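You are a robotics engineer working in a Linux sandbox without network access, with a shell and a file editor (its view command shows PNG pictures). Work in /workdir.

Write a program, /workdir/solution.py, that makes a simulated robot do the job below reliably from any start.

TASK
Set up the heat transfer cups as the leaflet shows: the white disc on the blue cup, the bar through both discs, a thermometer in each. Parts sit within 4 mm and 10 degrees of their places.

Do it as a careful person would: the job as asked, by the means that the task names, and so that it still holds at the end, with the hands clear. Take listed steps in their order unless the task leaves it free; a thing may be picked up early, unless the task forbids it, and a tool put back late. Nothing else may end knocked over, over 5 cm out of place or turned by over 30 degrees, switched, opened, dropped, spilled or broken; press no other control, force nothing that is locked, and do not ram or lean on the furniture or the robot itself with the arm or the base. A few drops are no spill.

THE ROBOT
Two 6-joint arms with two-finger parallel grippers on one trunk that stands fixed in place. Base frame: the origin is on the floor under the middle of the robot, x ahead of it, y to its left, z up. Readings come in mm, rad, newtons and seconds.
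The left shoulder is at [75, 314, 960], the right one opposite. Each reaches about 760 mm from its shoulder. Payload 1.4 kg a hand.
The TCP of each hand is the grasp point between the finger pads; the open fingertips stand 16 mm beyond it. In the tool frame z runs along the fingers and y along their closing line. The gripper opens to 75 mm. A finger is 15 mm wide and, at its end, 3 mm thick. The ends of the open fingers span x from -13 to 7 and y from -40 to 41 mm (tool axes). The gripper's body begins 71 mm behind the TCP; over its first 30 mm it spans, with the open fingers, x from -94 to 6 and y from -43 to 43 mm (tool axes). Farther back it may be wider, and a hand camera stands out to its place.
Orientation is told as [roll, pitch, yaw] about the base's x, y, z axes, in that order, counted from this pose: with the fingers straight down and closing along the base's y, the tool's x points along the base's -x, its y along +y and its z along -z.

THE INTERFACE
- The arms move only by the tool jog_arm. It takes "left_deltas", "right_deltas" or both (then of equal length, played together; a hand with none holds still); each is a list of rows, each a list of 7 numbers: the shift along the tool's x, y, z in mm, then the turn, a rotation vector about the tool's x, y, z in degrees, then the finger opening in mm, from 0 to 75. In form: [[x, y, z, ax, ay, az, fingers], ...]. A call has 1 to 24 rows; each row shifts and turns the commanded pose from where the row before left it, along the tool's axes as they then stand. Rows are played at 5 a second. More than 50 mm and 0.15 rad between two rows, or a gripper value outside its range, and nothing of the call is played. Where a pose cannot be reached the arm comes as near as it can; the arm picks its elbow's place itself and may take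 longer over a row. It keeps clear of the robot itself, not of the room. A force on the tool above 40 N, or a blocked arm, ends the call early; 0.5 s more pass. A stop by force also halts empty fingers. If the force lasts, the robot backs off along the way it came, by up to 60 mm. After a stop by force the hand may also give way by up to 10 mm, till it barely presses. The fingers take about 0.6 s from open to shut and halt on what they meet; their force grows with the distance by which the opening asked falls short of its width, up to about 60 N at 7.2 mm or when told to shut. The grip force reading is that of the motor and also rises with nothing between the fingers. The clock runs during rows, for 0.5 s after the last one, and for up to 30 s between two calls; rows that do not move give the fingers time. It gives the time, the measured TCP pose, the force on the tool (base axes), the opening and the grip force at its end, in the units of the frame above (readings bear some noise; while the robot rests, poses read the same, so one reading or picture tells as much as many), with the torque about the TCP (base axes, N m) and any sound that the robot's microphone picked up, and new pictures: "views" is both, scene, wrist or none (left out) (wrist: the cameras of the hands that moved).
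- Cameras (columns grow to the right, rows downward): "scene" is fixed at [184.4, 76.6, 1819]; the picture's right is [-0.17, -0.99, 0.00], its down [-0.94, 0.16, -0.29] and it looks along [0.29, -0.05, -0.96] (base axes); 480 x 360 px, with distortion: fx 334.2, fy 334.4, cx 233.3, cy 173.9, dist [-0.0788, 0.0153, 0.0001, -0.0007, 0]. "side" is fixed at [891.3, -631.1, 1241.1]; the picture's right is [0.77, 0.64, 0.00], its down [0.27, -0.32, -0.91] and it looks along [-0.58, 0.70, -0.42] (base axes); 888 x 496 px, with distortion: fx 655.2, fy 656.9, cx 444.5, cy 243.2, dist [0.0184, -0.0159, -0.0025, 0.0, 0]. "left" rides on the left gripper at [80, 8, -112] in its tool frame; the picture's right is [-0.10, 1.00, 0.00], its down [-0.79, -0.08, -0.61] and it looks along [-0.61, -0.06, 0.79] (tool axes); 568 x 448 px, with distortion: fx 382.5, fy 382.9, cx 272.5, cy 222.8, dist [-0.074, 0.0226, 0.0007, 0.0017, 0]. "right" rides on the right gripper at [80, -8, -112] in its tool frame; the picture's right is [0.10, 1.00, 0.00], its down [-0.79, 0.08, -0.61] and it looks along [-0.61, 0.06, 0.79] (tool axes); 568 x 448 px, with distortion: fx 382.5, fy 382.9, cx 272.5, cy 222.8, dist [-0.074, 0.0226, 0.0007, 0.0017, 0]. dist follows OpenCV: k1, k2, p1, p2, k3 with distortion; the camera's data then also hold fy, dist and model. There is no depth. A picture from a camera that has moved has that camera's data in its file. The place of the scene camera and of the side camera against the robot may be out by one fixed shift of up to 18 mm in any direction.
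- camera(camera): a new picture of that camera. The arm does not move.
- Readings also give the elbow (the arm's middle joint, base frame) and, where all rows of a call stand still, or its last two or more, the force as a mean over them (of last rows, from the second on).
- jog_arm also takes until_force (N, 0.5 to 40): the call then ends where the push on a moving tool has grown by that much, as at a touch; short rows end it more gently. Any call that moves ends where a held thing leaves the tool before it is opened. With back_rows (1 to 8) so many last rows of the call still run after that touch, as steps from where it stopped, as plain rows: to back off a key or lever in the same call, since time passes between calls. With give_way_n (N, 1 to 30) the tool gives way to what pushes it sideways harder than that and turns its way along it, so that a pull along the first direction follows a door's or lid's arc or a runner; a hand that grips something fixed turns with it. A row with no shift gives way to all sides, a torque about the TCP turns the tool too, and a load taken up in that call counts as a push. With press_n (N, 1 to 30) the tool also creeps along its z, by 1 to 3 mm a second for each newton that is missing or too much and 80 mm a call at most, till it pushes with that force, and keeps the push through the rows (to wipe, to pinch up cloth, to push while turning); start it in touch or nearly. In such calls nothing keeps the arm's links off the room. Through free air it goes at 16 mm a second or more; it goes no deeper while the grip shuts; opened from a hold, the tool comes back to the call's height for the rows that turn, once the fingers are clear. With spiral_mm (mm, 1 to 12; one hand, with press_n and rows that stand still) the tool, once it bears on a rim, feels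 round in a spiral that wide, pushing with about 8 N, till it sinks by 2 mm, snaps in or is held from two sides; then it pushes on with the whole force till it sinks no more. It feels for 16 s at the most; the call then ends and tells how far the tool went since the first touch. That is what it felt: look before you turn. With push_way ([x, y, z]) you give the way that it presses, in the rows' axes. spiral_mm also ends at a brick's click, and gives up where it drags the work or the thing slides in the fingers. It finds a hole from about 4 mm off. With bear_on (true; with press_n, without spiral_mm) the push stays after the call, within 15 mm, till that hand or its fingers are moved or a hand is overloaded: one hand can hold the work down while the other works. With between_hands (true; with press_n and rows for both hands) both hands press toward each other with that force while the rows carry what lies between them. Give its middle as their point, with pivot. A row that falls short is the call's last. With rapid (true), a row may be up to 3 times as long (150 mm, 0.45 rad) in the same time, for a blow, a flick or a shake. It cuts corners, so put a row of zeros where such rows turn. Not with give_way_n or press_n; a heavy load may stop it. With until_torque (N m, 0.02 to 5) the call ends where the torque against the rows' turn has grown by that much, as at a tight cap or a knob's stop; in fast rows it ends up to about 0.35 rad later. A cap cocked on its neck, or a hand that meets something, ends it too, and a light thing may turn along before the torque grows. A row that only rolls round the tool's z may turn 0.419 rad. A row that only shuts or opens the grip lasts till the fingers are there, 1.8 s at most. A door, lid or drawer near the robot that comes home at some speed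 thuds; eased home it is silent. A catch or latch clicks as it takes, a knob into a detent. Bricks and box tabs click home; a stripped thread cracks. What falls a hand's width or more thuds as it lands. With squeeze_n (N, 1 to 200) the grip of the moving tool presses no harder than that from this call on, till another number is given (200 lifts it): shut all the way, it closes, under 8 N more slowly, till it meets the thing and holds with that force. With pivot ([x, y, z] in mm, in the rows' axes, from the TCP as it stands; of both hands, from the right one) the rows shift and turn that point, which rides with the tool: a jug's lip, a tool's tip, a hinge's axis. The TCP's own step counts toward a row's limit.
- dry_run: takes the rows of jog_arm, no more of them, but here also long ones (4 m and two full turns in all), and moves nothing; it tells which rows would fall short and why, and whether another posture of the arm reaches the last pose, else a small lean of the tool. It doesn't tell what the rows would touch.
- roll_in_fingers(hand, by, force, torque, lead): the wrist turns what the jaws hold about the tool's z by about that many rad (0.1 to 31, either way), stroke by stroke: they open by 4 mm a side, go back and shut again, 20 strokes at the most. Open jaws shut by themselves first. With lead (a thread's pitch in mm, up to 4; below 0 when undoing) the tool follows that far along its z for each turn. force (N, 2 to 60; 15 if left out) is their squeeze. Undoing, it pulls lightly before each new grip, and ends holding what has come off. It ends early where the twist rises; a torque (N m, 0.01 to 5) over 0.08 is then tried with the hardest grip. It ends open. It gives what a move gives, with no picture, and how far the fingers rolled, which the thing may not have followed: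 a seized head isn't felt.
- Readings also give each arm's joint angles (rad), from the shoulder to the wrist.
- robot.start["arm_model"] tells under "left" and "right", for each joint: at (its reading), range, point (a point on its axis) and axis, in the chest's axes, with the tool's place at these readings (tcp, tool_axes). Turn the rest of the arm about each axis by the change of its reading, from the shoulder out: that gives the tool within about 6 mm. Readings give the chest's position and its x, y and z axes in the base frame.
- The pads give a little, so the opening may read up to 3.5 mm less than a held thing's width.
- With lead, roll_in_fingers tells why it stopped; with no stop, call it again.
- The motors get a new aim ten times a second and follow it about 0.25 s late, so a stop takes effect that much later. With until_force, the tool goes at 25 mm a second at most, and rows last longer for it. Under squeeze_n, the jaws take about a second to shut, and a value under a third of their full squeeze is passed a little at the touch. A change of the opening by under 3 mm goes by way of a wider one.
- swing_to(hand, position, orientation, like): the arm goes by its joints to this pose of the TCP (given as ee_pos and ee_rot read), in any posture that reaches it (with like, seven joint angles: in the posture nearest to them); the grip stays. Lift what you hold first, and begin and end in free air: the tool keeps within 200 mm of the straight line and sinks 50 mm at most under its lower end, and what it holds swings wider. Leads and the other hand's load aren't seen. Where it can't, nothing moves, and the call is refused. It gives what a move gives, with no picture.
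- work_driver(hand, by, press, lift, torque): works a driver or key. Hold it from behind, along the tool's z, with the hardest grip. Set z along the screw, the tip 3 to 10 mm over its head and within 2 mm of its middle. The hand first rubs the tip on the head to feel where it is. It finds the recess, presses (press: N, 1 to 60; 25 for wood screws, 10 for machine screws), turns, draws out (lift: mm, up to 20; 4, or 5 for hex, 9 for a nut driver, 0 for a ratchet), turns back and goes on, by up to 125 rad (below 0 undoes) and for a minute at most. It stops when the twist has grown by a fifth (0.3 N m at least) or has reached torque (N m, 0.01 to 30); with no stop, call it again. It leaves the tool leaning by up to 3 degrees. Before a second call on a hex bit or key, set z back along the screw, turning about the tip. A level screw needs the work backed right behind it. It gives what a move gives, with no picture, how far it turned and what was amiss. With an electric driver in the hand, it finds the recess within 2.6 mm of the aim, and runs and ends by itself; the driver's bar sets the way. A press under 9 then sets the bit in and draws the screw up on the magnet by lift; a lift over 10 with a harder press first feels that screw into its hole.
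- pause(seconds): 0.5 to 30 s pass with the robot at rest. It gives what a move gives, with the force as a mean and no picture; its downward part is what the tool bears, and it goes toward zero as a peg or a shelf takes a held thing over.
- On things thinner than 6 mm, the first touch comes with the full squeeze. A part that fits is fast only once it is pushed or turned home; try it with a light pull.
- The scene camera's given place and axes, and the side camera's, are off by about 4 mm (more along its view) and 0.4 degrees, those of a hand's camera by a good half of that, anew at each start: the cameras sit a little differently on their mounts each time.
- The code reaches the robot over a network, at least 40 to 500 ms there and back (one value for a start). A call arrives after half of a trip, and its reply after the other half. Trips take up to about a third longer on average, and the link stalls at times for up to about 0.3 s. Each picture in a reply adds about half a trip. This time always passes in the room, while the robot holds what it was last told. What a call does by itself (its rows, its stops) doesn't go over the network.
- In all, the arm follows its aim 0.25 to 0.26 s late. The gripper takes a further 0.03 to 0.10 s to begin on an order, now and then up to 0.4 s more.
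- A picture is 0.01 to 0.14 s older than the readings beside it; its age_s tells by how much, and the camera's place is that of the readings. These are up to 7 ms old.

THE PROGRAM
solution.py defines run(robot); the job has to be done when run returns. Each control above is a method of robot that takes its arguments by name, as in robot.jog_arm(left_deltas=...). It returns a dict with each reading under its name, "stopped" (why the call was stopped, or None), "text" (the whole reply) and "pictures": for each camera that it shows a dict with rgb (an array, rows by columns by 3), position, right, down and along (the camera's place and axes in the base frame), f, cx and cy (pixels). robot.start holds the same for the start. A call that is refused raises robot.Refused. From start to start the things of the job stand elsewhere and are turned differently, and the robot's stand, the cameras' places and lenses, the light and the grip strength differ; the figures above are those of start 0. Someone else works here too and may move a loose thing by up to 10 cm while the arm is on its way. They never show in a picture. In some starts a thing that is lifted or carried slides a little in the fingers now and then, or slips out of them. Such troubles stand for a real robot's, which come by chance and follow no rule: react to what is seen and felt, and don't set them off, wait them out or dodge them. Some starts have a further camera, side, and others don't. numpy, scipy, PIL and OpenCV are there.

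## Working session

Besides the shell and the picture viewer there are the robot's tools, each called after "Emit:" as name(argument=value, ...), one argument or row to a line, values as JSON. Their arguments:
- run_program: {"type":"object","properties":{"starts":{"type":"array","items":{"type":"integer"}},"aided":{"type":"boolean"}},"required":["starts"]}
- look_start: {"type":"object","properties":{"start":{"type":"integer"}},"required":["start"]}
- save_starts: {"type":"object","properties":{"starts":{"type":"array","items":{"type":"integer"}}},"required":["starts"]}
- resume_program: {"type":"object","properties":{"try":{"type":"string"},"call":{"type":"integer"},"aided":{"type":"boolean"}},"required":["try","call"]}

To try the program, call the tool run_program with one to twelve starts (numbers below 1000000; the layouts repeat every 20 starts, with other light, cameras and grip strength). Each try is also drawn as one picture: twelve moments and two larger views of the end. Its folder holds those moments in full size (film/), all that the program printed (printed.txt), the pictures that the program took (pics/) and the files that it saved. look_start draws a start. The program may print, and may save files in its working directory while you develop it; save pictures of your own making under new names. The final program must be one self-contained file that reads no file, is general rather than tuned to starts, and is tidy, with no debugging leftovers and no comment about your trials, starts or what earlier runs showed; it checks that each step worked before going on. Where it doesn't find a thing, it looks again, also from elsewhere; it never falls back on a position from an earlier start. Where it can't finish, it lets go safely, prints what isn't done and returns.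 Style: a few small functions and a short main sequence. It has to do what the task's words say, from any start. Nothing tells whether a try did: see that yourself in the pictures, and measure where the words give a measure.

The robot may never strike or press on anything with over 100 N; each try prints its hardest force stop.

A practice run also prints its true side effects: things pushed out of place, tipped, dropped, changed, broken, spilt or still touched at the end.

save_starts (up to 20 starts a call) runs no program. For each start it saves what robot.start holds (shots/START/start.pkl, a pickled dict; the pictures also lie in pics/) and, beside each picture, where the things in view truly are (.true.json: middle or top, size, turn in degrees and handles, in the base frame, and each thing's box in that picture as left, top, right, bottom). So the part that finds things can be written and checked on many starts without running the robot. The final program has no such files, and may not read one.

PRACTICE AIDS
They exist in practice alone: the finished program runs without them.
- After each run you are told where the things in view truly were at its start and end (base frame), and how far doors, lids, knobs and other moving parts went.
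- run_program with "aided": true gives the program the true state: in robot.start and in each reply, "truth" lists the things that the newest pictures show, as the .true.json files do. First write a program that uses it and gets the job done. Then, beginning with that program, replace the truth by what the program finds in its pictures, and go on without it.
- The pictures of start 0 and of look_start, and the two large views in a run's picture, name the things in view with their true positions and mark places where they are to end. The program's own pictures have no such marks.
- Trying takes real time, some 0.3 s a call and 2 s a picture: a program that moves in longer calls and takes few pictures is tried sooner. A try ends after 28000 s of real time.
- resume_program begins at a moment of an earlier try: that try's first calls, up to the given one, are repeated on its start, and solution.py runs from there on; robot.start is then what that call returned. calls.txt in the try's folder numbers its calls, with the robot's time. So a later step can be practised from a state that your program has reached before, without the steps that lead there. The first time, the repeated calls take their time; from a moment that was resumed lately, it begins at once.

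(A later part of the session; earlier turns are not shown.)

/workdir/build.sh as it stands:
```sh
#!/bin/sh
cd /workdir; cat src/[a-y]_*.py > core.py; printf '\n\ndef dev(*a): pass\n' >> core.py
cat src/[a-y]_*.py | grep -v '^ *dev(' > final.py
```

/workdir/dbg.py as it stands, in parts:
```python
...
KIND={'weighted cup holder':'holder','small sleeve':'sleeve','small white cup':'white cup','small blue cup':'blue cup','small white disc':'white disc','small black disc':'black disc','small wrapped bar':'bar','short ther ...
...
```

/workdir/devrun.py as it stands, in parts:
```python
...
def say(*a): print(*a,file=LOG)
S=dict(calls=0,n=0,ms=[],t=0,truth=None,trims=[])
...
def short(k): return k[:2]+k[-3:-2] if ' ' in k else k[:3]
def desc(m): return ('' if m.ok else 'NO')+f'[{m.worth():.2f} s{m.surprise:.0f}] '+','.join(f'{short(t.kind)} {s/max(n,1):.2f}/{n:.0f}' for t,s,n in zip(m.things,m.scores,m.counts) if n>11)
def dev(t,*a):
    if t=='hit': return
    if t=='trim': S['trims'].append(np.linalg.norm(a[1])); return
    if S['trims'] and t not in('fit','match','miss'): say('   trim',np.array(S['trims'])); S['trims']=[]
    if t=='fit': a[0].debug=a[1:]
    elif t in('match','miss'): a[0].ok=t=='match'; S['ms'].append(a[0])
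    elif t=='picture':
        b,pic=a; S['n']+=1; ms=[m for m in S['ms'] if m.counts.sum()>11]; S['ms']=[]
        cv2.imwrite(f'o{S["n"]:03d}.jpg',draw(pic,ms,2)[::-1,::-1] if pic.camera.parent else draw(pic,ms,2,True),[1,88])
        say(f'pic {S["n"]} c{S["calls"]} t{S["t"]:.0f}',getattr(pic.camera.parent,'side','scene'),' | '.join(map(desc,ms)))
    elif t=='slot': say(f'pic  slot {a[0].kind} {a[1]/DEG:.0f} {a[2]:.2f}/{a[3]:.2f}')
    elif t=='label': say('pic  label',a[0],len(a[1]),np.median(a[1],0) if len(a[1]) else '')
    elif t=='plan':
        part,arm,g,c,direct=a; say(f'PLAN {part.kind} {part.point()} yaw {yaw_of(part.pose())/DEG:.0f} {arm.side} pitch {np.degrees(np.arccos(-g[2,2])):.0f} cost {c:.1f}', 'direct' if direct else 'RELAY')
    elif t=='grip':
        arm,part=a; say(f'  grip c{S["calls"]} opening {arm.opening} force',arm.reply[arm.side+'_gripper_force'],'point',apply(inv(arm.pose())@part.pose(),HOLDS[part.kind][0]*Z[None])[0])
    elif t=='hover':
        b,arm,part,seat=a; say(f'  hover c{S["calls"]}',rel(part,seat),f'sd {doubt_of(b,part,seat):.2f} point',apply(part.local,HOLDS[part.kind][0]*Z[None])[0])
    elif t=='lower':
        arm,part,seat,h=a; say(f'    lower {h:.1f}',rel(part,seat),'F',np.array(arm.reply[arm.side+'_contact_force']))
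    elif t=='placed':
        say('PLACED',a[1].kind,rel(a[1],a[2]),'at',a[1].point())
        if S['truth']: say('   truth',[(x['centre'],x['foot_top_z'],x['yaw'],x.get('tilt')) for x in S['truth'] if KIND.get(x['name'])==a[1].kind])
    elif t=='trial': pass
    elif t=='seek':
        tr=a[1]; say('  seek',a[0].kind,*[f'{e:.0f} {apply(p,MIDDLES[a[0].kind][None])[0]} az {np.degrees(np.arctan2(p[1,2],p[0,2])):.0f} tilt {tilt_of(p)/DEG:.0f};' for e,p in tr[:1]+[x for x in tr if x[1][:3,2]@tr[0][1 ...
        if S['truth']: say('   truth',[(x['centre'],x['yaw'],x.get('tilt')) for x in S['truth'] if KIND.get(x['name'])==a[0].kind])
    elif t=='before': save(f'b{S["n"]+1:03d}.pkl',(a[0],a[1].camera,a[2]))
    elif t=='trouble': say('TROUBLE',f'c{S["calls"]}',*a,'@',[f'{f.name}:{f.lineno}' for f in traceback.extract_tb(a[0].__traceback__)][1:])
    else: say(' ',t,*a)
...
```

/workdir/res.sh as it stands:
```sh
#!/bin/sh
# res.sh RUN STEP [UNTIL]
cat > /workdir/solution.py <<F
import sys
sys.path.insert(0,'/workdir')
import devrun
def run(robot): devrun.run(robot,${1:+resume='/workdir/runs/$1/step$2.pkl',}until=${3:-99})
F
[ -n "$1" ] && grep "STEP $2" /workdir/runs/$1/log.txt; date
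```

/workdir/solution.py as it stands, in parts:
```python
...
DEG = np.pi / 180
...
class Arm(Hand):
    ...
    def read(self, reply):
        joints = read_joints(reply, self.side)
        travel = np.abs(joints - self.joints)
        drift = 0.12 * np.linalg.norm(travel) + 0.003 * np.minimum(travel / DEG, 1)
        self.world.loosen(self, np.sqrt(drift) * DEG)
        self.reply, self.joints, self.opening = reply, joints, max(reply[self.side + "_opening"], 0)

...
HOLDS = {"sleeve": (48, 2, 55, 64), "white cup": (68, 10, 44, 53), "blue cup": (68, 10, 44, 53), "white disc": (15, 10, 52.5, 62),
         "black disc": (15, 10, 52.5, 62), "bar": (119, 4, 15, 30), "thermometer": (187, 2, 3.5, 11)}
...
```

```bash
cd /workdir && grep -A1 -E "^PLACED" runs/018_start100/log.txt | cut -c1-220 | head -40; cat chk.py; ls runs/018_start100 | head -20; cat shots/0/pics/*scene.true.json | head -c 900
```

```text
PLACED sleeve xyz [ 1.1 -0.2 -0.9] rot [-0.1  0.1  0.1] at [540.   66.3 749.2]
   truth [([539.0, 63.0, 780.0], [750.0, 810.0], 80.0, 0), ([418.0, 307.0, 770.0], [740.0, 800.0], -140.0, 0)]
--
PLACED sleeve xyz [-0.8  0.2 -0.7] rot [-0.3  0.3 -0.1] at [459.7 144.4 749.4]
   truth [([539.0, 63.0, 780.0], [750.0, 810.0], 80.0, 0), ([461.0, 142.0, 780.0], [750.0, 810.0], -160.0, 0)]
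--
PLACED blue cup xyz [ 2.2  2.5 -0. ] rot [ 0.2 -0.9 -0.2] at [538.8  67.2 756.1]
   truth [([539.0, 63.0, 793.0], [756.0, 831.0], -19.0, 0)]
--
PLACED white cup xyz [ 0.4 -0.1 -0.4] rot [ 0.2 -0.2 -0.1] at [459.1 142.3 756. ]
   truth [([461.0, 142.0, 793.0], [756.0, 831.0], 149.0, 0)]
--
PLACED white disc xyz [-0.2 -1.2  0.4] rot [-0.6 -0.2  0.3] at [537.   63.8 823.7]
   truth [([539.0, 62.0, 833.0], [824.0, 843.0], 134.0, 0)]
--
PLACED black disc xyz [-0.6 -0.2  0.4] rot [-0.   0.  -0.4] at [457.5 143.7 823.3]
   truth [([460.0, 142.0, 833.0], [824.0, 843.0], -46.0, 0)]
--
PLACED bar xyz [ 0.5 -0.8  0.3] rot [-0.4 -1.   0.2] at [498.9 103.1 760.3]
   truth [([501.0, 103.0, 824.0], [760.0, 889.0], -46.0, 0)]
--
PLACED thermometer xyz [-0.7 -0.8 -0.3] rot [-0.3  0.3 -0.2] at [544.3  55.7 759.6]
   truth [([546.0, 54.0, 860.0], [760.0, 960.0], -37.0, 0), ([793.0, -103.0, 848.0], [748.0, 948.0], -61.0, 2)]
--
PLACED thermometer xyz [-0.2  0.8  0.7] rot [0.2 0.2 0.8] at [454.2 149.6 760.7]
   truth [([546.0, 54.0, 860.0], [760.0, 960.0], -37.0, 0), ([456.0, 148.0, 860.0], [760.0, 960.0], -32.0, 0)]
"""stdin lines: name hx hy yaw | sle sle | whc | bli(x y yaw) | blc | whi(x y yaw) | bar(x y yaw) | the the"""
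import sys,numpy as np
def check(l):
    n,*v=l.split(); v=list(map(float,v)); h=np.array(v[:2]); yaw=v[2]; a=np.radians(yaw); u=np.array([np.cos(a),np.sin(a)])
    e=lambda i,d: np.linalg.norm(np.array(v[i:i+2])-h-d*u); b=lambda i,d: min(e(i,d),e(i,-d)); w=lambda x,p: (x+p/2)%p-p/2
    r=dict(s1=b(3,55),wc=e(5,-55),bd=e(7,-55),s2=b(10,55),bc=e(12,55),wd=e(14,55),bar=e(17,0),t1=b(20,65),t2=b(22,65))
    print(n,' '.join(f'{k} {x:.1f}' for k,x in r.items()),'| turn',w(v[9]-yaw,360),w(v[16]-yaw-180,360),w(v[19]-yaw,180),'| MAX %.1f'%max(r.values()))
for l in sys.stdin:
    if l.strip(): check(l)
b002.pkl
b003.pkl
b005.pkl
b006.pkl
b008.pkl
b009.pkl
b010.pkl
b011.pkl
b012.pkl
b013.pkl
b014.pkl
b015.pkl
b016.pkl
b017.pkl
b018.pkl
b019.pkl
b020.pkl
b021.pkl
b022.pkl
b023.pkl
{"time_s": 0.0, "things": [{"name": "weighted cup holder", "centre": [501.0, 102.0, 752.0], "size": [220.0, 96.0, 24.0], "yaw": -46.0, "tilt": 0, "foot_top_z": [740.0, 764.0], "box": [177, 150, 240, 219]}, {"name": "small sleeve", "centre": [351.0, 14.0, 770.0], "size": [60.0, 60.0, 60.0], "yaw": -15.0, "tilt": 0, "foot_top_z": [740.0, 800.0], "box": [234, 211, 255, 233]}, {"name": "small white cup", "centre": [586.0, 284.0, 777.0], "size": [49.0, 49.0, 75.0], "yaw": 159.0, "tilt": 0, "foot_top_z": [740.0, 815.0], "box": [140, 155, 160, 177]}, {"name": "small black disc", "centre": [508.0, 376.0, 749.0], "size": [58.0, 58.0, 19.0], "yaw": -45.0, "tilt": 0, "foot_top_z": [740.0, 759.0], "box": [118, 186, 137, 205]}, {"name": "small sleeve", "centre": [418.0, 307.0, 770.0], "size": [60.0, 60.0, 60.0], "yaw": -140.0, "tilt": 0, "foot_top_z": [740.0, 800.0], "box": [137, 207, 160, 228]}, {"n
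```

```bash
cd /workdir && python - <<'EOF'
s=open('devrun.py').read()
s=s.replace("""    elif t=='trial': pass""","""        if S['truth']: say('   stack',stack())
    elif t=='trial': pass""")
s=s.replace("def dev(t,*a):","""def stack():
    T=S['truth']; h=[x for x in T if 'holder' in x['name']]
    if h: S['h']=h[0]
    h=S.get('h')
    if not h: return ''
    c=np.array(h['centre'][:2]); u=np.array([np.cos(h['yaw']*DEG),np.sin(h['yaw']*DEG)]); o=[]
    for x in T:
        k=KIND.get(x['name']); d=np.array(x['centre'][:2])-c
        if k in HOLDS and np.linalg.norm(d)<75:
            sg=np.sign(d@u); e=d-sg*u*{'bar':0,'thermometer':65}.get(k,55); o.append((0 if k=='bar' else sg,x['centre'][2],f"{short(k)}{'-0+'[int(sg)+1]} {e[0]:.1f},{e[1]:.1f}"+(f" t{(x['yaw']-h['yaw']+90)%180-90:.0f}" if 'disc' in k or k=='bar' else '')))
    return f"h {c} {h['yaw']} | "+'; '.join(x[2] for x in sorted(o))
def dev(t,*a):""")
open('devrun.py','w').write(s)
EOF
grep -n "elif t=='placed'" -A5 devrun.py | cut -c1-150; ./build.sh; ./res.sh; cat solution.py
```

```text
66:    elif t=='placed':
67-        say('PLACED',a[1].kind,rel(a[1],a[2]),'at',a[1].point())
68-        if S['truth']: say('   truth',[(x['centre'],x['foot_top_z'],x['yaw'],x.get('tilt')) for x in S['truth'] if KIND.get(x['name'])==a[1].kind])
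69-        if S['truth']: say('   stack',stack())
70-    elif t=='trial': pass
71-    elif t=='seek':
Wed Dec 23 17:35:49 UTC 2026
import sys
sys.path.insert(0,'/workdir')
import devrun
def run(robot): devrun.run(robot,until=99)
```

Emit:
run_program(
  starts=[128,148,168,188,208,228,120,140,135,155,136,127],
  aided=true,
)

```text
start 128: the program ran to its end; ended at 1453 s after 552 calls; force stops 0; side effects: none; picture: runs/021_start128/film.png
truly, at the start (base frame, mm): weighted cup holder middle [485.0, 343.0, 752.0], turned -90.0 degrees; small sleeve middle [231.0, 246.0, 770.0], turned 114.0 degrees; small white cup middle [498.0, 77.0, 777.0], turned -46.0 degrees; small black disc middle [308.0, 123.0, 749.0], turned 178.0 degrees; small sleeve middle [369.0, 309.0, 770.0], turned -18.0 degrees; small blue cup middle [574.0, -129.0, 777.0], turned -88.0 degrees; small white disc middle [590.0, -395.0, 749.0], turned -130.0 degrees; small wrapped bar middle [483.0, -76.0, 812.0], turned -75.0 degrees; short thermometer middle [554.0, -297.0, 848.0], turned -74.0 degrees; short thermometer middle [615.0, -276.0, 848.0], turned -74.0 degrees; green and blue rung middle [245.0, -590.0, 753.0], turned -176.0 degrees; thumb nut middle [385.0, -590.0, 749.0], turned -90.0 degrees; green and blue rung middle [245.0, -665.0, 753.0], turned -4.0 degrees; red and yellow rung middle [400.0, -665.0, 753.0], turned 3.0 degrees; red and yellow rung middle [245.0, -740.0, 753.0], turned 6.0 degrees; drilled block middle [583.0, -285.0, 762.0], turned -74.0 degrees
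truly, at the end (base frame, mm): weighted cup holder middle [485.0, 343.0, 752.0], turned -90.0 degrees; small sleeve middle [484.0, 288.0, 780.0], turned 77.0 degrees; small white cup middle [484.0, 397.0, 793.0], turned -36.0 degrees; small black disc middle [484.0, 398.0, 833.0], turned -91.0 degrees; small sleeve middle [484.0, 397.0, 780.0], turned -19.0 degrees; small blue cup middle [483.0, 287.0, 793.0], turned 98.0 degrees; small white disc middle [483.0, 288.0, 833.0], turned 92.0 degrees; small wrapped bar middle [483.0, 342.0, 824.0], turned -91.0 degrees; short thermometer middle [483.0, 408.0, 860.0], turned 63.0 degrees; short thermometer middle [482.0, 278.0, 860.0], turned 87.0 degrees; green and blue rung middle [245.0, -590.0, 753.0], turned -176.0 degrees; green and blue rung middle [245.0, -665.0, 753.0], turned -4.0 degrees; loupe middle [290.0, 670.0, 751.0], turned -70.0 degrees; red and yellow rung middle [245.0, -740.0, 753.0], turned 6.0 degrees; thumb nut middle [385.0, -590.0, 749.0], turned -90.0 degrees; stopwatch middle [404.0, 674.0, 748.0], turned -105.0 degrees
done
real 1476 cpu 191

start 148: the program ran to its end; ended at 1516 s after 544 calls; force stops 0; side effects: none; picture: runs/021_start148/film.png
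truly, at the start (base frame, mm): weighted cup holder middle [485.0, 343.0, 752.0], turned -90.0 degrees; small sleeve middle [231.0, 246.0, 770.0], turned 114.0 degrees; small white cup middle [498.0, 77.0, 777.0], turned -46.0 degrees; small black disc middle [308.0, 123.0, 749.0], turned 178.0 degrees; small sleeve middle [369.0, 309.0, 770.0], turned -18.0 degrees; small blue cup middle [574.0, -129.0, 777.0], turned -88.0 degrees; small white disc middle [590.0, -395.0, 749.0], turned -130.0 degrees; small wrapped bar middle [483.0, -76.0, 812.0], turned -75.0 degrees; short thermometer middle [554.0, -297.0, 848.0], turned -74.0 degrees; short thermometer middle [615.0, -276.0, 848.0], turned -74.0 degrees; green and blue rung middle [245.0, -590.0, 753.0], turned -176.0 degrees; thumb nut middle [385.0, -590.0, 749.0], turned -90.0 degrees; green and blue rung middle [245.0, -665.0, 753.0], turned -4.0 degrees; red and yellow rung middle [400.0, -665.0, 753.0], turned 3.0 degrees; bar stand middle [483.0, -76.0, 755.0], turned -75.0 degrees; drilled block middle [583.0, -285.0, 762.0], turned -74.0 degrees
truly, at the end (base frame, mm): weighted cup holder middle [485.0, 343.0, 752.0], turned -90.0 degrees; small sleeve middle [484.0, 288.0, 780.0], turned 87.0 degrees; small white cup middle [484.0, 398.0, 793.0], turned -31.0 degrees; small black disc middle [484.0, 398.0, 833.0], turned -90.0 degrees; small sleeve middle [484.0, 398.0, 780.0], turned -48.0 degrees; small blue cup middle [483.0, 287.0, 793.0], turned 65.0 degrees; small white disc middle [483.0, 288.0, 833.0], turned 91.0 degrees; small wrapped bar middle [484.0, 342.0, 824.0], turned -91.0 degrees; short thermometer middle [483.0, 407.0, 860.0], turned 66.0 degrees; short thermometer middle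 [482.0, 278.0, 860.0], turned 88.0 degrees; green and blue rung middle [245.0, -590.0, 753.0], turned -176.0 degrees; green and blue rung middle [245.0, -665.0, 753.0], turned -4.0 degrees; loupe middle [290.0, 670.0, 751.0], turned -70.0 degrees; red and yellow rung middle [245.0, -740.0, 753.0], turned 6.0 degrees; thumb nut middle [385.0, -590.0, 749.0], turned -90.0 degrees; stopwatch middle [404.0, 674.0, 748.0], turned -105.0 degrees
done
real 1507 cpu 184

start 168: the program ran to its end; ended at 1283 s after 511 calls; force stops 0; side effects: none; picture: runs/021_start168/film.png
truly, at the start (base frame, mm): weighted cup holder middle [485.0, 343.0, 752.0], turned -90.0 degrees; small sleeve middle [231.0, 246.0, 770.0], turned 114.0 degrees; small white cup middle [498.0, 77.0, 777.0], turned -46.0 degrees; small black disc middle [308.0, 123.0, 749.0], turned 178.0 degrees; small sleeve middle [369.0, 309.0, 770.0], turned -18.0 degrees; small blue cup middle [574.0, -129.0, 777.0], turned -88.0 degrees; small white disc middle [590.0, -395.0, 749.0], turned -130.0 degrees; small wrapped bar middle [483.0, -76.0, 812.0], turned -75.0 degrees; short thermometer middle [554.0, -297.0, 848.0], turned -74.0 degrees; short thermometer middle [615.0, -276.0, 848.0], turned -74.0 degrees; green and blue rung middle [245.0, -590.0, 753.0], turned -176.0 degrees; thumb nut middle [385.0, -590.0, 749.0], turned -90.0 degrees; green and blue rung middle [245.0, -665.0, 753.0], turned -4.0 degrees; red and yellow rung middle [400.0, -665.0, 753.0], turned 3.0 degrees; red and yellow rung middle [245.0, -740.0, 753.0], turned 6.0 degrees; bar stand middle [483.0, -76.0, 755.0], turned -75.0 degrees
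truly, at the end (base frame, mm): weighted cup holder middle [485.0, 343.0, 752.0], turned -90.0 degrees; small sleeve middle [484.0, 288.0, 780.0], turned 82.0 degrees; small white cup middle [484.0, 399.0, 793.0], turned -34.0 degrees; small black disc middle [484.0, 399.0, 833.0], turned -92.0 degrees; small sleeve middle [484.0, 398.0, 780.0], turned -33.0 degrees; small blue cup middle [483.0, 288.0, 793.0], turned 114.0 degrees; small white disc middle [483.0, 289.0, 833.0], turned 90.0 degrees; small wrapped bar middle [484.0, 344.0, 824.0], turned -91.0 degrees; short thermometer middle [483.0, 409.0, 860.0], turned 71.0 degrees; short thermometer middle [482.0, 279.0, 860.0], turned 85.0 degrees; green and blue rung middle [245.0, -590.0, 753.0], turned -176.0 degrees; green and blue rung middle [245.0, -665.0, 753.0], turned -4.0 degrees; loupe middle [290.0, 670.0, 751.0], turned -70.0 degrees; red and yellow rung middle [245.0, -740.0, 753.0], turned 6.0 degrees; thumb nut middle [385.0, -590.0, 749.0], turned -90.0 degrees; stopwatch middle [404.0, 674.0, 748.0], turned -105.0 degrees
done
real 1325 cpu 167

start 188: the program ran to its end; ended at 1349 s after 548 calls; force stops 0; side effects: none; picture: runs/021_start188/film.png
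truly, at the start (base frame, mm): weighted cup holder middle [485.0, 343.0, 752.0], turned -90.0 degrees; small sleeve middle [231.0, 246.0, 770.0], turned 114.0 degrees; small white cup middle [498.0, 77.0, 777.0], turned -46.0 degrees; small black disc middle [308.0, 123.0, 749.0], turned 178.0 degrees; small sleeve middle [369.0, 309.0, 770.0], turned -18.0 degrees; small blue cup middle [574.0, -129.0, 777.0], turned -88.0 degrees; small white disc middle [590.0, -395.0, 749.0], turned -130.0 degrees; small wrapped bar middle [483.0, -76.0, 812.0], turned -75.0 degrees; short thermometer middle [554.0, -297.0, 848.0], turned -74.0 degrees; short thermometer middle [615.0, -276.0, 848.0], turned -74.0 degrees; green and blue rung middle [245.0, -590.0, 753.0], turned -176.0 degrees; thumb nut middle [385.0, -590.0, 749.0], turned -90.0 degrees; green and blue rung middle [245.0, -665.0, 753.0], turned -4.0 degrees; red and yellow rung middle [400.0, -665.0, 753.0], turned 3.0 degrees; red and yellow rung middle [245.0, -740.0, 753.0], turned 6.0 degrees; red and yellow rung middle [400.0, -740.0, 753.0], turned 174.0 degrees
truly, at the end (base frame, mm): weighted cup holder middle [485.0, 343.0, 752.0], turned -90.0 degrees; small sleeve middle [484.0, 288.0, 780.0], turned 87.0 degrees; small white cup middle [483.0, 398.0, 793.0], turned -31.0 degrees; small black disc middle [483.0, 398.0, 833.0], turned -95.0 degrees; small sleeve middle [484.0, 398.0, 780.0], turned -31.0 degrees; small blue cup middle [483.0, 288.0, 793.0], turned 48.0 degrees; small white disc middle [483.0, 289.0, 833.0], turned 93.0 degrees; small wrapped bar middle [482.0, 344.0, 824.0], turned -90.0 degrees; short thermometer middle [483.0, 409.0, 860.0], turned 75.0 degrees; short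 thermometer middle [482.0, 279.0, 860.0], turned 82.0 degrees; green and blue rung middle [245.0, -590.0, 753.0], turned -176.0 degrees; green and blue rung middle [245.0, -665.0, 753.0], turned -4.0 degrees; red and yellow rung middle [245.0, -740.0, 753.0], turned 6.0 degrees; thumb nut middle [385.0, -590.0, 749.0], turned -90.0 degrees; stopwatch middle [404.0, 674.0, 748.0], turned -105.0 degrees; red and yellow rung middle [400.0, -665.0, 753.0], turned 3.0 degrees
done
real 1413 cpu 189

start 208: the program ran to its end; ended at 1576 s after 550 calls; force stops 0; side effects: none; picture: runs/021_start208/film.png
truly, at the start (base frame, mm): weighted cup holder middle [485.0, 343.0, 752.0], turned -90.0 degrees; small sleeve middle [231.0, 246.0, 770.0], turned 114.0 degrees; small white cup middle [498.0, 77.0, 777.0], turned -46.0 degrees; small black disc middle [308.0, 123.0, 749.0], turned 178.0 degrees; small sleeve middle [369.0, 309.0, 770.0], turned -18.0 degrees; small blue cup middle [574.0, -129.0, 777.0], turned -88.0 degrees; small white disc middle [590.0, -395.0, 749.0], turned -130.0 degrees; small wrapped bar middle [483.0, -76.0, 812.0], turned -75.0 degrees; short thermometer middle [554.0, -297.0, 848.0], turned -74.0 degrees; short thermometer middle [615.0, -276.0, 848.0], turned -74.0 degrees; green and blue rung middle [245.0, -590.0, 753.0], turned -176.0 degrees; thumb nut middle [385.0, -590.0, 749.0], turned -90.0 degrees; green and blue rung middle [245.0, -665.0, 753.0], turned -4.0 degrees; red and yellow rung middle [400.0, -665.0, 753.0], turned 3.0 degrees; bar stand middle [483.0, -76.0, 755.0], turned -75.0 degrees; drilled block middle [583.0, -285.0, 762.0], turned -74.0 degrees
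truly, at the end (base frame, mm): weighted cup holder middle [485.0, 343.0, 752.0], turned -90.0 degrees; small sleeve middle [484.0, 288.0, 780.0], turned 84.0 degrees; small white cup middle [483.0, 398.0, 793.0], turned -33.0 degrees; small black disc middle [483.0, 399.0, 833.0], turned -95.0 degrees; small sleeve middle [483.0, 398.0, 780.0], turned -2.0 degrees; small blue cup middle [483.0, 288.0, 793.0], turned 105.0 degrees; small white disc middle [483.0, 288.0, 833.0], turned 94.0 degrees; small wrapped bar middle [482.0, 344.0, 824.0], turned -90.0 degrees; short thermometer middle [483.0, 409.0, 860.0], turned 71.0 degrees; short thermometer middle [483.0, 279.0, 860.0], turned 86.0 degrees; green and blue rung middle [245.0, -590.0, 753.0], turned -176.0 degrees; green and blue rung middle [245.0, -665.0, 753.0], turned -4.0 degrees; loupe middle [290.0, 670.0, 751.0], turned -70.0 degrees; red and yellow rung middle [245.0, -740.0, 753.0], turned 6.0 degrees; thumb nut middle [385.0, -590.0, 749.0], turned -90.0 degrees; stopwatch middle [404.0, 674.0, 748.0], turned -105.0 degrees
done
real 1534 cpu 200

start 228: the program ran to its end; ended at 1746 s after 774 calls; force stops 0; side effects: none; picture: runs/021_start228/film.png
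truly, at the start (base frame, mm): weighted cup holder middle [485.0, 343.0, 752.0], turned -90.0 degrees; small sleeve middle [231.0, 246.0, 770.0], turned 114.0 degrees; small white cup middle [498.0, 77.0, 777.0], turned -46.0 degrees; small black disc middle [308.0, 123.0, 749.0], turned 178.0 degrees; small sleeve middle [369.0, 309.0, 770.0], turned -18.0 degrees; small blue cup middle [574.0, -129.0, 777.0], turned -88.0 degrees; small white disc middle [590.0, -395.0, 749.0], turned -130.0 degrees; small wrapped bar middle [483.0, -76.0, 812.0], turned -75.0 degrees; short thermometer middle [554.0, -297.0, 848.0], turned -74.0 degrees; short thermometer middle [615.0, -276.0, 848.0], turned -74.0 degrees; green and blue rung middle [245.0, -590.0, 753.0], turned -176.0 degrees; thumb nut middle [385.0, -590.0, 749.0], turned -90.0 degrees; green and blue rung middle [245.0, -665.0, 753.0], turned -4.0 degrees; red and yellow rung middle [400.0, -665.0, 753.0], turned 3.0 degrees; drilled block middle [583.0, -285.0, 762.0], turned -74.0 degrees; red and yellow rung middle [400.0, -740.0, 753.0], turned 174.0 degrees
truly, at the end (base frame, mm): weighted cup holder middle [485.0, 343.0, 752.0], turned -90.0 degrees; small sleeve middle [485.0, 289.0, 780.0], turned 71.0 degrees; small white cup middle [483.0, 398.0, 793.0], turned -32.0 degrees; small black disc middle [483.0, 398.0, 833.0], turned -89.0 degrees; small sleeve middle [484.0, 399.0, 780.0], turned -27.0 degrees; small blue cup middle [486.0, 289.0, 793.0], turned -114.0 degrees; small white disc middle [373.0, 31.0, 750.0], turned -36.0 degrees; small wrapped bar middle [483.0, -76.0, 812.0], turned -75.0 degrees; short thermometer middle [554.0, -297.0, 848.0], turned -74.0 degrees; short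 thermometer middle [615.0, -276.0, 848.0], turned -74.0 degrees; green and blue rung middle [245.0, -590.0, 753.0], turned -176.0 degrees; green and blue rung middle [245.0, -665.0, 753.0], turned -4.0 degrees; loupe middle [290.0, 670.0, 751.0], turned -70.0 degrees; red and yellow rung middle [245.0, -740.0, 753.0], turned 6.0 degrees; thumb nut middle [385.0, -590.0, 749.0], turned -90.0 degrees; red and yellow rung middle [400.0, -665.0, 753.0], turned 3.0 degrees
FAILED Trouble('the white disc does not go in')
real 1845 cpu 221

start 120: the program ran to its end; ended at 1300 s after 508 calls; force stops 0; side effects: none; picture: runs/021_start120/film.png
truly, at the start (base frame, mm): weighted cup holder middle [501.0, 102.0, 752.0], turned -46.0 degrees; small sleeve middle [351.0, 14.0, 770.0], turned -15.0 degrees; small white cup middle [586.0, 284.0, 777.0], turned 159.0 degrees; small black disc middle [508.0, 376.0, 749.0], turned -45.0 degrees; small sleeve middle [418.0, 307.0, 770.0], turned -140.0 degrees; small blue cup middle [625.0, -106.0, 777.0], turned -58.0 degrees; small white disc middle [462.0, -34.0, 749.0], turned -31.0 degrees; small wrapped bar middle [680.0, -5.0, 812.0], turned -37.0 degrees; short thermometer middle [739.0, -136.0, 848.0], turned -61.0 degrees; short thermometer middle [794.0, -103.0, 848.0], turned -61.0 degrees
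truly, at the end (base frame, mm): weighted cup holder middle [501.0, 102.0, 752.0], turned -46.0 degrees; small sleeve middle [538.0, 62.0, 780.0], turned -46.0 degrees; small white cup middle [462.0, 141.0, 793.0], turned 135.0 degrees; small black disc middle [461.0, 141.0, 833.0], turned -46.0 degrees; small sleeve middle [462.0, 141.0, 780.0], turned -171.0 degrees; small blue cup middle [538.0, 62.0, 793.0], turned -28.0 degrees; small white disc middle [538.0, 61.0, 833.0], turned 132.0 degrees; small wrapped bar middle [500.0, 101.0, 824.0], turned -46.0 degrees; short thermometer middle [545.0, 53.0, 860.0], turned -39.0 degrees; short thermometer middle [454.0, 147.0, 860.0], turned -28.0 degrees; stopwatch middle [22.0, 550.0, 748.0], turned -60.0 degrees
done
real 1416 cpu 186

start 140: the program ran to its end; ended at 1041 s after 403 calls; force stops 0; side effects: none; picture: runs/021_start140/film.png
truly, at the start (base frame, mm): weighted cup holder middle [501.0, 102.0, 752.0], turned -46.0 degrees; small sleeve middle [351.0, 14.0, 770.0], turned -15.0 degrees; small white cup middle [586.0, 284.0, 777.0], turned 159.0 degrees; small black disc middle [508.0, 376.0, 749.0], turned -45.0 degrees; small sleeve middle [418.0, 307.0, 770.0], turned -140.0 degrees; small blue cup middle [625.0, -106.0, 777.0], turned -58.0 degrees; small white disc middle [462.0, -34.0, 749.0], turned -31.0 degrees; small wrapped bar middle [680.0, -5.0, 812.0], turned -37.0 degrees; short thermometer middle [739.0, -136.0, 848.0], turned -61.0 degrees; short thermometer middle [794.0, -103.0, 848.0], turned -61.0 degrees
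truly, at the end (base frame, mm): weighted cup holder middle [501.0, 102.0, 752.0], turned -46.0 degrees; small sleeve middle [539.0, 62.0, 780.0], turned -40.0 degrees; small white cup middle [461.0, 142.0, 793.0], turned 136.0 degrees; small black disc middle [462.0, 141.0, 833.0], turned -46.0 degrees; small sleeve middle [461.0, 142.0, 780.0], turned -158.0 degrees; small blue cup middle [538.0, 62.0, 793.0], turned -18.0 degrees; small white disc middle [538.0, 62.0, 833.0], turned 135.0 degrees; small wrapped bar middle [501.0, 101.0, 824.0], turned -46.0 degrees; short thermometer middle [545.0, 54.0, 860.0], turned -36.0 degrees; short thermometer middle [785.0, -108.0, 848.0], turned -62.0 degrees; stopwatch middle [22.0, 550.0, 748.0], turned -60.0 degrees
FAILED Refused('row 1 steps farther than a row can; nothing moved')
real 1007 cpu 126

start 135: the program ran to its end; ended at 1959 s after 773 calls; force stops 0; side effects: none; picture: runs/021_start135/film.png
truly, at the start (base frame, mm): weighted cup holder middle [515.0, 154.0, 752.0], turned 124.0 degrees; small sleeve middle [271.0, 221.0, 770.0], turned 28.0 degrees; small white cup middle [465.0, 410.0, 777.0], turned -82.0 degrees; small black disc middle [608.0, 458.0, 749.0], turned -167.0 degrees; small sleeve middle [282.0, 440.0, 770.0], turned -129.0 degrees; small blue cup middle [356.0, -345.0, 777.0], turned -163.0 degrees; small white disc middle [326.0, -246.0, 749.0], turned 113.0 degrees; small wrapped bar middle [485.0, -108.0, 812.0], turned -95.0 degrees; short thermometer middle [546.0, -230.0, 848.0], turned -124.0 degrees; short thermometer middle [600.0, -264.0, 848.0], turned -124.0 degrees; green and blue rung middle [245.0, -490.0, 753.0], turned -176.0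 degrees; thumb nut middle [385.0, -490.0, 749.0], turned -90.0 degrees; green and blue rung middle [245.0, -565.0, 753.0], turned -4.0 degrees; red and yellow rung middle [400.0, -565.0, 753.0], turned 3.0 degrees; red and yellow rung middle [245.0, -640.0, 753.0], turned 6.0 degrees; red and yellow rung middle [400.0, -640.0, 753.0], turned 174.0 degrees
truly, at the end (base frame, mm): weighted cup holder middle [515.0, 154.0, 752.0], turned 124.0 degrees; small sleeve middle [546.0, 110.0, 780.0], turned 123.0 degrees; small white cup middle [546.0, 111.0, 793.0], turned -102.0 degrees; small black disc middle [546.0, 111.0, 833.0], turned 122.0 degrees; small sleeve middle [483.0, 199.0, 780.0], turned -91.0 degrees; small blue cup middle [482.0, 199.0, 793.0], turned -37.0 degrees; small white disc middle [482.0, 199.0, 833.0], turned -52.0 degrees; small wrapped bar middle [514.0, 155.0, 824.0], turned -54.0 degrees; short thermometer middle [475.0, 207.0, 860.0], turned -31.0 degrees; short thermometer middle [551.0, 102.0, 860.0], turned -89.0 degrees; green and blue rung middle [245.0, -565.0, 753.0], turned -4.0 degrees; red and yellow rung middle [245.0, -640.0, 753.0], turned 6.0 degrees; green and blue rung middle [245.0, -490.0, 753.0], turned -176.0 degrees; loupe middle [290.0, 770.0, 751.0], turned -70.0 degrees; red and yellow rung middle [400.0, -565.0, 753.0], turned 3.0 degrees; thumb nut middle [385.0, -490.0, 749.0], turned -90.0 degrees
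done
real 2034 cpu 263

start 155: the program ran to its end; ended at 2408 s after 937 calls; force stops 0; side effects: none; picture: runs/021_start155/film.png
truly, at the start (base frame, mm): weighted cup holder middle [515.0, 154.0, 752.0], turned 124.0 degrees; small sleeve middle [271.0, 221.0, 770.0], turned 28.0 degrees; small white cup middle [465.0, 410.0, 777.0], turned -82.0 degrees; small black disc middle [608.0, 458.0, 749.0], turned -167.0 degrees; small sleeve middle [282.0, 440.0, 770.0], turned -129.0 degrees; small blue cup middle [356.0, -345.0, 777.0], turned -163.0 degrees; small white disc middle [326.0, -246.0, 749.0], turned 113.0 degrees; small wrapped bar middle [485.0, -108.0, 812.0], turned -95.0 degrees; short thermometer middle [546.0, -230.0, 848.0], turned -124.0 degrees; short thermometer middle [600.0, -264.0, 848.0], turned -124.0 degrees; green and blue rung middle [245.0, -490.0, 753.0], turned -176.0 degrees; thumb nut middle [385.0, -490.0, 749.0], turned -90.0 degrees; green and blue rung middle [245.0, -565.0, 753.0], turned -4.0 degrees; red and yellow rung middle [400.0, -565.0, 753.0], turned 3.0 degrees; red and yellow rung middle [245.0, -640.0, 753.0], turned 6.0 degrees; red and yellow rung middle [400.0, -640.0, 753.0], turned 174.0 degrees
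truly, at the end (base frame, mm): weighted cup holder middle [515.0, 154.0, 752.0], turned 124.0 degrees; small sleeve middle [546.0, 109.0, 780.0], turned -10.0 degrees; small white cup middle [546.0, 109.0, 793.0], turned -99.0 degrees; small black disc middle [546.0, 108.0, 833.0], turned 125.0 degrees; small sleeve middle [483.0, 199.0, 780.0], turned -81.0 degrees; small blue cup middle [482.0, 199.0, 793.0], turned -35.0 degrees; small white disc middle [482.0, 198.0, 833.0], turned -56.0 degrees; small wrapped bar middle [514.0, 154.0, 824.0], turned -55.0 degrees; short thermometer middle [475.0, 206.0, 860.0], turned -97.0 degrees; short thermometer middle [551.0, 101.0, 860.0], turned -151.0 degrees; green and blue rung middle [245.0, -565.0, 753.0], turned -4.0 degrees; red and yellow rung middle [245.0, -640.0, 753.0], turned 6.0 degrees; green and blue rung middle [245.0, -490.0, 753.0], turned -176.0 degrees; loupe middle [290.0, 770.0, 751.0], turned -70.0 degrees; red and yellow rung middle [400.0, -565.0, 753.0], turned 3.0 degrees; thumb nut middle [385.0, -490.0, 749.0], turned -90.0 degrees
done
real 2593 cpu 358

start 136: the program ran to its end; ended at 1178 s after 477 calls; force stops 0; side effects: none; picture: runs/021_start136/film.png
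truly, at the start (base frame, mm): weighted cup holder middle [333.0, -21.0, 752.0], turned -176.0 degrees; small sleeve middle [386.0, -167.0, 770.0], turned 172.0 degrees; small white cup middle [484.0, 138.0, 777.0], turned 131.0 degrees; small black disc middle [611.0, 263.0, 749.0], turned 90.0 degrees; small sleeve middle [451.0, 245.0, 770.0], turned -90.0 degrees; small blue cup middle [337.0, -270.0, 777.0], turned -135.0 degrees; small white disc middle [555.0, -60.0, 749.0], turned 141.0 degrees; small wrapped bar middle [529.0, -267.0, 812.0], turned -98.0 degrees; short thermometer middle [518.0, -441.0, 848.0], turned -103.0 degrees; short thermometer middle [581.0, -453.0, 848.0], turned -103.0 degrees; bar stand middle [529.0, -267.0, 755.0], turned -98.0 degrees
truly, at the end (base frame, mm): weighted cup holder middle [333.0, -21.0, 752.0], turned -176.0 degrees; small sleeve middle [278.0, -26.0, 780.0], turned -144.0 degrees; small white cup middle [387.0, -19.0, 793.0], turned 83.0 degrees; small black disc middle [386.0, -19.0, 833.0], turned -174.0 degrees; small sleeve middle [388.0, -18.0, 780.0], turned 172.0 degrees; small blue cup middle [277.0, -26.0, 793.0], turned -144.0 degrees; small white disc middle [277.0, -26.0, 833.0], turned 1.0 degrees; small wrapped bar middle [332.0, -23.0, 824.0], turned 4.0 degrees; short thermometer middle [396.0, -19.0, 860.0], turned -64.0 degrees; short thermometer middle [266.0, -28.0, 860.0], turned -31.0 degrees; loupe middle [340.0, 520.0, 751.0], turned -70.0 degrees; green and blue rung middle [295.0, -740.0, 753.0], turned -176.0 degrees; green and blue rung middle [295.0, -815.0, 753.0], turned -4.0 degrees
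done
real 1214 cpu 150

start 127: the program ran to its end; ended at 1608 s after 674 calls; force stops 0; side effects: none; picture: runs/021_start127/film.png
truly, at the start (base frame, mm): weighted cup holder middle [456.0, -38.0, 752.0], turned 152.0 degrees; small sleeve middle [587.0, 114.0, 770.0], turned 14.0 degrees; small white cup middle [552.0, 240.0, 777.0], turned 51.0 degrees; small black disc middle [398.0, 121.0, 749.0], turned -5.0 degrees; small sleeve middle [397.0, 297.0, 770.0], turned -120.0 degrees; small blue cup middle [363.0, -344.0, 777.0], turned 161.0 degrees; small white disc middle [733.0, -327.0, 749.0], turned -106.0 degrees; small wrapped bar middle [599.0, -229.0, 812.0], turned -80.0 degrees; short thermometer middle [503.0, -350.0, 848.0], turned -93.0 degrees; short thermometer middle [567.0, -351.0, 848.0], turned -93.0 degrees; green and blue rung middle [295.0, -640.0, 753.0], turned -176.0 degrees; loupe middle [340.0, 620.0, 751.0], turned -70.0 degrees; green and blue rung middle [295.0, -715.0, 753.0], turned -4.0 degrees; thumb nut middle [435.0, -640.0, 749.0], turned -90.0 degrees; stopwatch middle [454.0, 624.0, 748.0], turned -105.0 degrees; drilled block middle [534.0, -349.0, 762.0], turned -93.0 degrees
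truly, at the end (base frame, mm): weighted cup holder middle [546.0, -57.0, 752.0], turned 155.0 degrees; small sleeve middle [595.0, -81.0, 780.0], turned -26.0 degrees; small white cup middle [595.0, -81.0, 793.0], turned 3.0 degrees; small black disc middle [594.0, -80.0, 833.0], turned 158.0 degrees; small sleeve middle [495.0, -35.0, 780.0], turned 175.0 degrees; small blue cup middle [495.0, -36.0, 793.0], turned 155.0 degrees; small white disc middle [494.0, -36.0, 833.0], turned -23.0 degrees; small wrapped bar middle [544.0, -58.0, 824.0], turned -24.0 degrees; short thermometer middle [602.0, -84.0, 860.0], turned -70.0 degrees; short thermometer middle [484.0, -33.0, 860.0], turned -58.0 degrees; green and blue rung middle [295.0, -640.0, 753.0], turned -176.0 degrees; green and blue rung middle [295.0, -715.0, 753.0], turned -4.0 degrees; loupe middle [340.0, 620.0, 751.0], turned -70.0 degrees; red and yellow rung middle [295.0, -790.0, 753.0], turned 6.0 degrees; thumb nut middle [435.0, -640.0, 749.0], turned -90.0 degrees; stopwatch middle [454.0, 624.0, 748.0], turned -105.0 degrees
done
real 1717 cpu 229
```

```bash
cd /workdir; cat sm.sh; for s in 128 148 168 188 208 228 120 140 135 155 136 127; do echo "== $s"; grep -E "TROUBLE|offer|second|slid|missing" runs/021_start$s/log.txt | cut -c1-200; done
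```

```text
#!/bin/sh
# summary of troubles in runs
for d in /workdir/runs/$1*; do echo "## $(basename $d)"; grep -E 'TROUBLE|TEXT|missing|RELAY|Error' $d/log.txt | sed 's/ c[0-9]* / /' | cut -c1-${2:-200} | uniq -c | head -${3:-14}; done
== 128
  slid white disc 0.39 0.47 [ 0.4  0.9  0.7  1.1 -1.8 -3. ]
  offer [np.float64(0.19164703067193364), np.float64(0.3102609436168229), np.float64(0.2687775304618051), np.float64(0.19589669741646243), np.float64(0.4537787624433552), np.float64(0.4446127349421283
  second True 0.18429744092240194 27.999999999999968 [389.2  34.  789.1]
  offer [np.float64(0.22587615959916973), np.float64(0.42824062933072404), np.float64(0.389344002239153), np.float64(0.22967998920293897), np.float64(0.7223983261826671), np.float64(0.4853219481142165
  second True 0.17420972160027462 27.999999999999993 [362.4  32.9 788.6]
== 148
  offer [np.float64(0.43363606854209025), np.float64(0.17470240130642645), np.float64(0.23232179216072996), np.float64(0.19562067530809293), np.float64(0.778338093117417), np.float64(0.325726274697664
  second True 0.17420972160027462 27.999999999999968 [410.7  45.5 790.7]
  offer [np.float64(0.17420972160027462), np.float64(0.1782540489201645), np.float64(0.218062359771417), np.float64(0.1989154164959511), np.float64(0.35083303062054755), np.float64(0.36909098428277254
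  second True 0.17420972160027462 27.999999999999993 [375.6  34.7 791.2]
== 168
  offer [np.float64(0.17552857736507885), np.float64(0.1742116699186546), np.float64(0.32556480395282944), np.float64(0.3661126475013686), np.float64(0.3217207993268475), np.float64(0.3875807999396948
  second True 0.17420972160027462 27.999999999999993 [369.   54.7 788.3]
  offer [np.float64(0.18052319628804697), np.float64(0.25674522987021775), np.float64(0.22067162408690066), np.float64(0.3538365210741887), np.float64(0.3118058001455158), np.float64(0.334810013924148
  second True 0.17420972160027462 27.999999999999993 [395.   30.2 788.3]
== 188
  offer [np.float64(0.17420972160027462), np.float64(0.2330181655716086), np.float64(0.3280629049187255), np.float64(0.31876682005479395), np.float64(0.39369902487619646), np.float64(0.320296910582282
  second True 0.17420972160027462 27.999999999999993 [381.3  55.  787.8]
  offer [np.float64(0.32559726869555755), np.float64(0.36670455006066927), np.float64(0.21363793865448605), np.float64(0.17573703135327537), np.float64(0.35005346468683807), np.float64(0.3468180715466
  second True 0.17420972160027462 27.999999999999968 [371.5 106.  787.1]
  slid thermometer 0.41 0.56 [ 1.7 -2.  -0.1 -0.3 -1.3 -1.2]
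== 208
  offer [np.float64(0.42760570947860177), np.float64(0.3636274287892342), np.float64(0.1744392081808578), np.float64(0.22272430345047256), np.float64(0.4303742303086564), np.float64(0.4033980355225788
  second True 0.17420972160027462 27.999999999999993 [344.3 109.7 785.3]
  offer [np.float64(0.17420972160027462), np.float64(0.2940710224515407), np.float64(0.18635082515062593), np.float64(0.27141505649897985), np.float64(0.38880060457580434), np.float64(0.43713012445976
  second True 0.17420972160027462 27.999999999999993 [371.9  44.3 790.6]
== 228
TROUBLE c153 the left arm stopped: stopped in row 17 (left hand): the held thing left the tool; the commanded pose is now the measured one @ ['deliver:1918', 'travel:86', 'travel:1196', 'follow:1126',
TROUBLE c243 the left arm stopped: stopped in row 10 (left hand): the held thing left the tool; the commanded pose is now the measured one @ ['pick_up:1733', 'glide:1141', 'follow:1126', 'play:1116']
TROUBLE c423 the white disc does not go in @ ['deliver:1921', 'put_in:1879']
TROUBLE c530 the white disc does not go in @ ['deliver:1921', 'put_in:1879']
TROUBLE c659 the white disc does not go in @ ['deliver:1921', 'put_in:1879']
TROUBLE c760 the white disc does not go in @ ['deliver:1921', 'put_in:1879']
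== 120
  slid white disc 0.5 0.79 [ -0.6  -0.1   0.   -0.   -0.  -30.5]
  slid stand 0.49 0.69 [  2.6 -11.6  -0.1   0.1   0.    1. ]
  slid thermometer 0.47 0.56 [-15.8  -7.1   0.1  -2.6   6.9   0.4]
  slid thermometer 0.39 0.48 [-15.6  -3.5   0.9  -0.9   4.2  -0. ]
  slid thermometer 0.55 0.65 [-5.  -4.  -1.9 -1.5  2.6  0.4]
TROUBLE c371 the thermometer and its place cannot be seen well @ ['deliver:1921', 'put_in:1867', 'line_up:1825']
  slid thermometer 0.45 0.57 [-17.2  -6.4   1.9  -2.    5.6   0.3]
  slid thermometer 0.39 0.55 [-7.5 -1.2  0.9 -0.4  2.3  0.1]
  slid thermometer 0.36 0.46 [ 3.9 -0.5  0.6 -0.1 -1.4  0.1]
== 140
  slid white disc 0.53 0.74 [  2.8  -2.1   0.    0.    0.  -29.9]
TROUBLE c388 the right arm stopped: stopped in row 7 (right hand): the arm was blocked; the commanded pose is now the measured one @ ['deliver:1918', 'travel:86', 'travel:1192', 'rise:1178', 'sink:117
TROUBLE c390 row 1 steps farther than a row can; nothing moved @ ['deliver:1918', 'travel:86', 'travel:1192', 'rise:1178', 'sink:1170', 'follow:1126', 'play:1112', 'g:17', 'call:67', '_answer:53']
TROUBLE c392 row 1 steps farther than a row can; nothing moved @ ['set_aside:1933', 'deliver:1918', 'travel:86', 'travel:1192', 'rise:1178', 'sink:1170', 'follow:1126', 'play:1112', 'g:17', 'call:67',
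TROUBLE c394 row 1 steps farther than a row can; nothing moved @ ['set_aside:1933', 'deliver:1918', 'travel:86', 'travel:1192', 'rise:1178', 'sink:1170', 'follow:1126', 'play:1112', 'g:17', 'call:67',
TROUBLE c396 row 1 steps farther than a row can; nothing moved @ ['set_aside:1933', 'deliver:1918', 'travel:86', 'travel:1192', 'rise:1178', 'sink:1170', 'follow:1126', 'play:1112', 'g:17', 'call:67',
TROUBLE c397 row 1 steps farther than a row can; nothing moved @ ['set_aside:1933', 'deliver:1918', 'travel:86', 'travel:1192', 'rise:1178', 'sink:1170', 'follow:1126', 'play:1112', 'g:17', 'call:67',
== 135
  slid black disc 0.53 0.63 [ -3.8   7.6  -0.   -0.   -0.  -16.1]
  slid thermometer 0.43 0.52 [10.5  3.8 -0.6  0.4 -1.7  0.2]
  slid thermometer 0.43 0.52 [12.2  5.3  0.3  0.9 -2.4  0.2]
  slid thermometer 0.44 0.56 [19.6  9.8  2.5  3.6 -7.1 -0.2]
TROUBLE c416 the thermometer and its place cannot be seen well @ ['deliver:1921', 'put_in:1867', 'line_up:1825']
TROUBLE c417 the thermometer cannot be brought to its place @ ['deliver:1916']
  slid thermometer 0.49 0.61 [-22.6 -22.5   3.4  -7.2   7.5   2.2]
  slid thermometer 0.41 0.53 [ 19.9 -14.1   1.6  -4.4  -6.2   0.1]
  slid thermometer 0.36 0.49 [ 26.5 -18.4   4.8  -5.4  -7.7   0.1]
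  slid thermometer 0.37 0.51 [ 14.2 -11.6   2.2  -2.   -1.9   0.4]
  slid thermometer 0.44 0.53 [ 18.5 -12.9   2.6  -4.5  -6.5   0. ]
  slid thermometer 0.38 0.53 [ 20.3 -14.5   4.7  -4.6  -6.5   0.1]
  slid thermometer 0.4 0.55 [ 14.  -11.1   1.9  -1.8  -1.7   0.4]
  slid thermometer 0.43 0.56 [13.4 -9.6 -0.1 -1.6 -1.9  0.3]
TROUBLE c627 the thermometer and its place cannot be seen well @ ['deliver:1921', 'put_in:1867', 'line_up:1825']
== 155
  slid black disc 0.55 0.64 [  0.1   9.1   0.    0.    0.  -16.6]
  slid white disc 0.35 0.47 [-4.   5.3 -0.5  1.   0.1  0.6]
  slid thermometer 0.43 0.55 [22.1 10.   1.2  3.1 -7.   0. ]
  slid thermometer 0.39 0.48 [ 41.7  19.8   1.9   5.5 -11.6  -0. ]
  slid thermometer 0.4 0.57 [-36.  -18.8   8.1  -5.3  10.1   0.4]
  slid thermometer 0.41 0.54 [20.   7.4  2.   2.6 -6.7  0.2]
  slid thermometer 0.39 0.52 [ 9.5  4.   3.5  0.6 -1.6  0.1]
  slid thermometer 0.4 0.53 [20.5  9.6  4.2  3.3 -7.  -0. ]
  slid thermometer 0.45 0.57 [ 4.1 -9.7 -3.2 -3.6  0.1  1.6]
TROUBLE c427 the thermometer and its place cannot be seen well @ ['deliver:1921', 'put_in:1867', 'line_up:1825']
  slid thermometer 0.33 0.49 [11.6 15.6  4.2  3.5 -0.6 -1.4]
  slid thermometer 0.38 0.49 [-22.5 -22.2   1.7  -6.1   5.    1.9]
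  slid thermometer 0.45 0.57 [17.7  1.5 -2.   1.3 -7.5  0. ]
  slid thermometer 0.2 0.55 [-17.7  -3.5   0.2  -1.4   6.2  -0.1]
TROUBLE c450 the thermometer and its place cannot be seen well @ ['deliver:1921', 'put_in:1867', 'line_up:1825']
  slid thermometer 0.51 0.66 [19.4  0.4  1.1  0.1 -6.3 -0. ]
  slid thermometer 0.5 0.68 [15.6 -0.1  2.  -0.  -4.7  0. ]
  slid thermometer 0.5 0.67 [16.4 -0.2  2.  -0.1 -5.1  0.1]
  slid thermometer 0.49 0.68 [18.2  0.2  1.7  0.1 -5.6  0. ]
  slid thermometer 0.48 0.69 [18.   0.5  2.1  0.2 -5.7 -0.1]
  slid thermometer 0.47 0.65 [19.4  0.1  1.8  0.  -5.9  0.1]
  slid thermometer 0.46 0.66 [18.4  0.3  1.9  0.1 -5.8 -0. ]
  slid thermometer 0.49 0.67 [14.4 -0.3  2.  -0.1 -4.4  0.1]
TROUBLE c714 the thermometer and its place cannot be seen well @ ['deliver:1921', 'put_in:1867', 'line_up:1825']
  slid thermometer 0.51 0.7 [19.   0.3  2.2  0.1 -5.9  0. ]
  slid thermometer 0.49 0.68 [20.3 -0.   2.3 -0.1 -6.6  0.1]
  slid thermometer 0.46 0.68 [18.6 -0.1  2.9 -0.  -6.2  0.1]
  slid thermometer 0.48 0.68 [15.3 -0.5  2.7 -0.2 -4.8  0.2]
TROUBLE c787 the thermometer and its place cannot be seen well @ ['deliver:1921', 'put_in:1867', 'line_up:1825']
  slid thermometer 0.47 0.66 [17.4  0.3  2.   0.1 -5.3  0. ]
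  slid thermometer 0.45 0.63 [18.9  0.   2.2 -0.  -5.7  0.1]
  slid thermometer 0.48 0.67 [19.1 -0.2  2.2 -0.1 -5.9  0.1]
== 136
  slid sleeve 0.47 0.55 [-3.4 -1.2  3.1 -0.7  3.8 -5.2]
TROUBLE c240 the fingers missed the white disc @ ['pick_up:1732', 'take_hold:1682']
  missing white disc
== 127
  slid holder 0.34 0.53 [69.2  5.1  0.  -0.   0.   1.9]
  slid sleeve 0.55 0.65 [-2.8  1.3  3.8  2.6  2.  -5.9]
  slid sleeve 0.45 0.57 [-2.4 -3.5 -2.6 -3.   0.3  4.2]
  slid sleeve 0.5 0.64 [ 4.8  1.5 -0.6  0.7 -2.4  1.1]
  slid sleeve 0.51 0.63 [-4.3 -0.2  2.   0.9  3.5 -5. ]
  slid white cup 0.43 0.57 [-1.   0.7 -1.3  0.7 -3.8 -0.4]
  slid white cup 0.55 0.63 [-1.3  1.8  2.5  1.5  0.7 -1.2]
  slid white cup 0.38 0.59 [ 1.3 -1.  -3.6 -1.1 -0.6  1.1]
```

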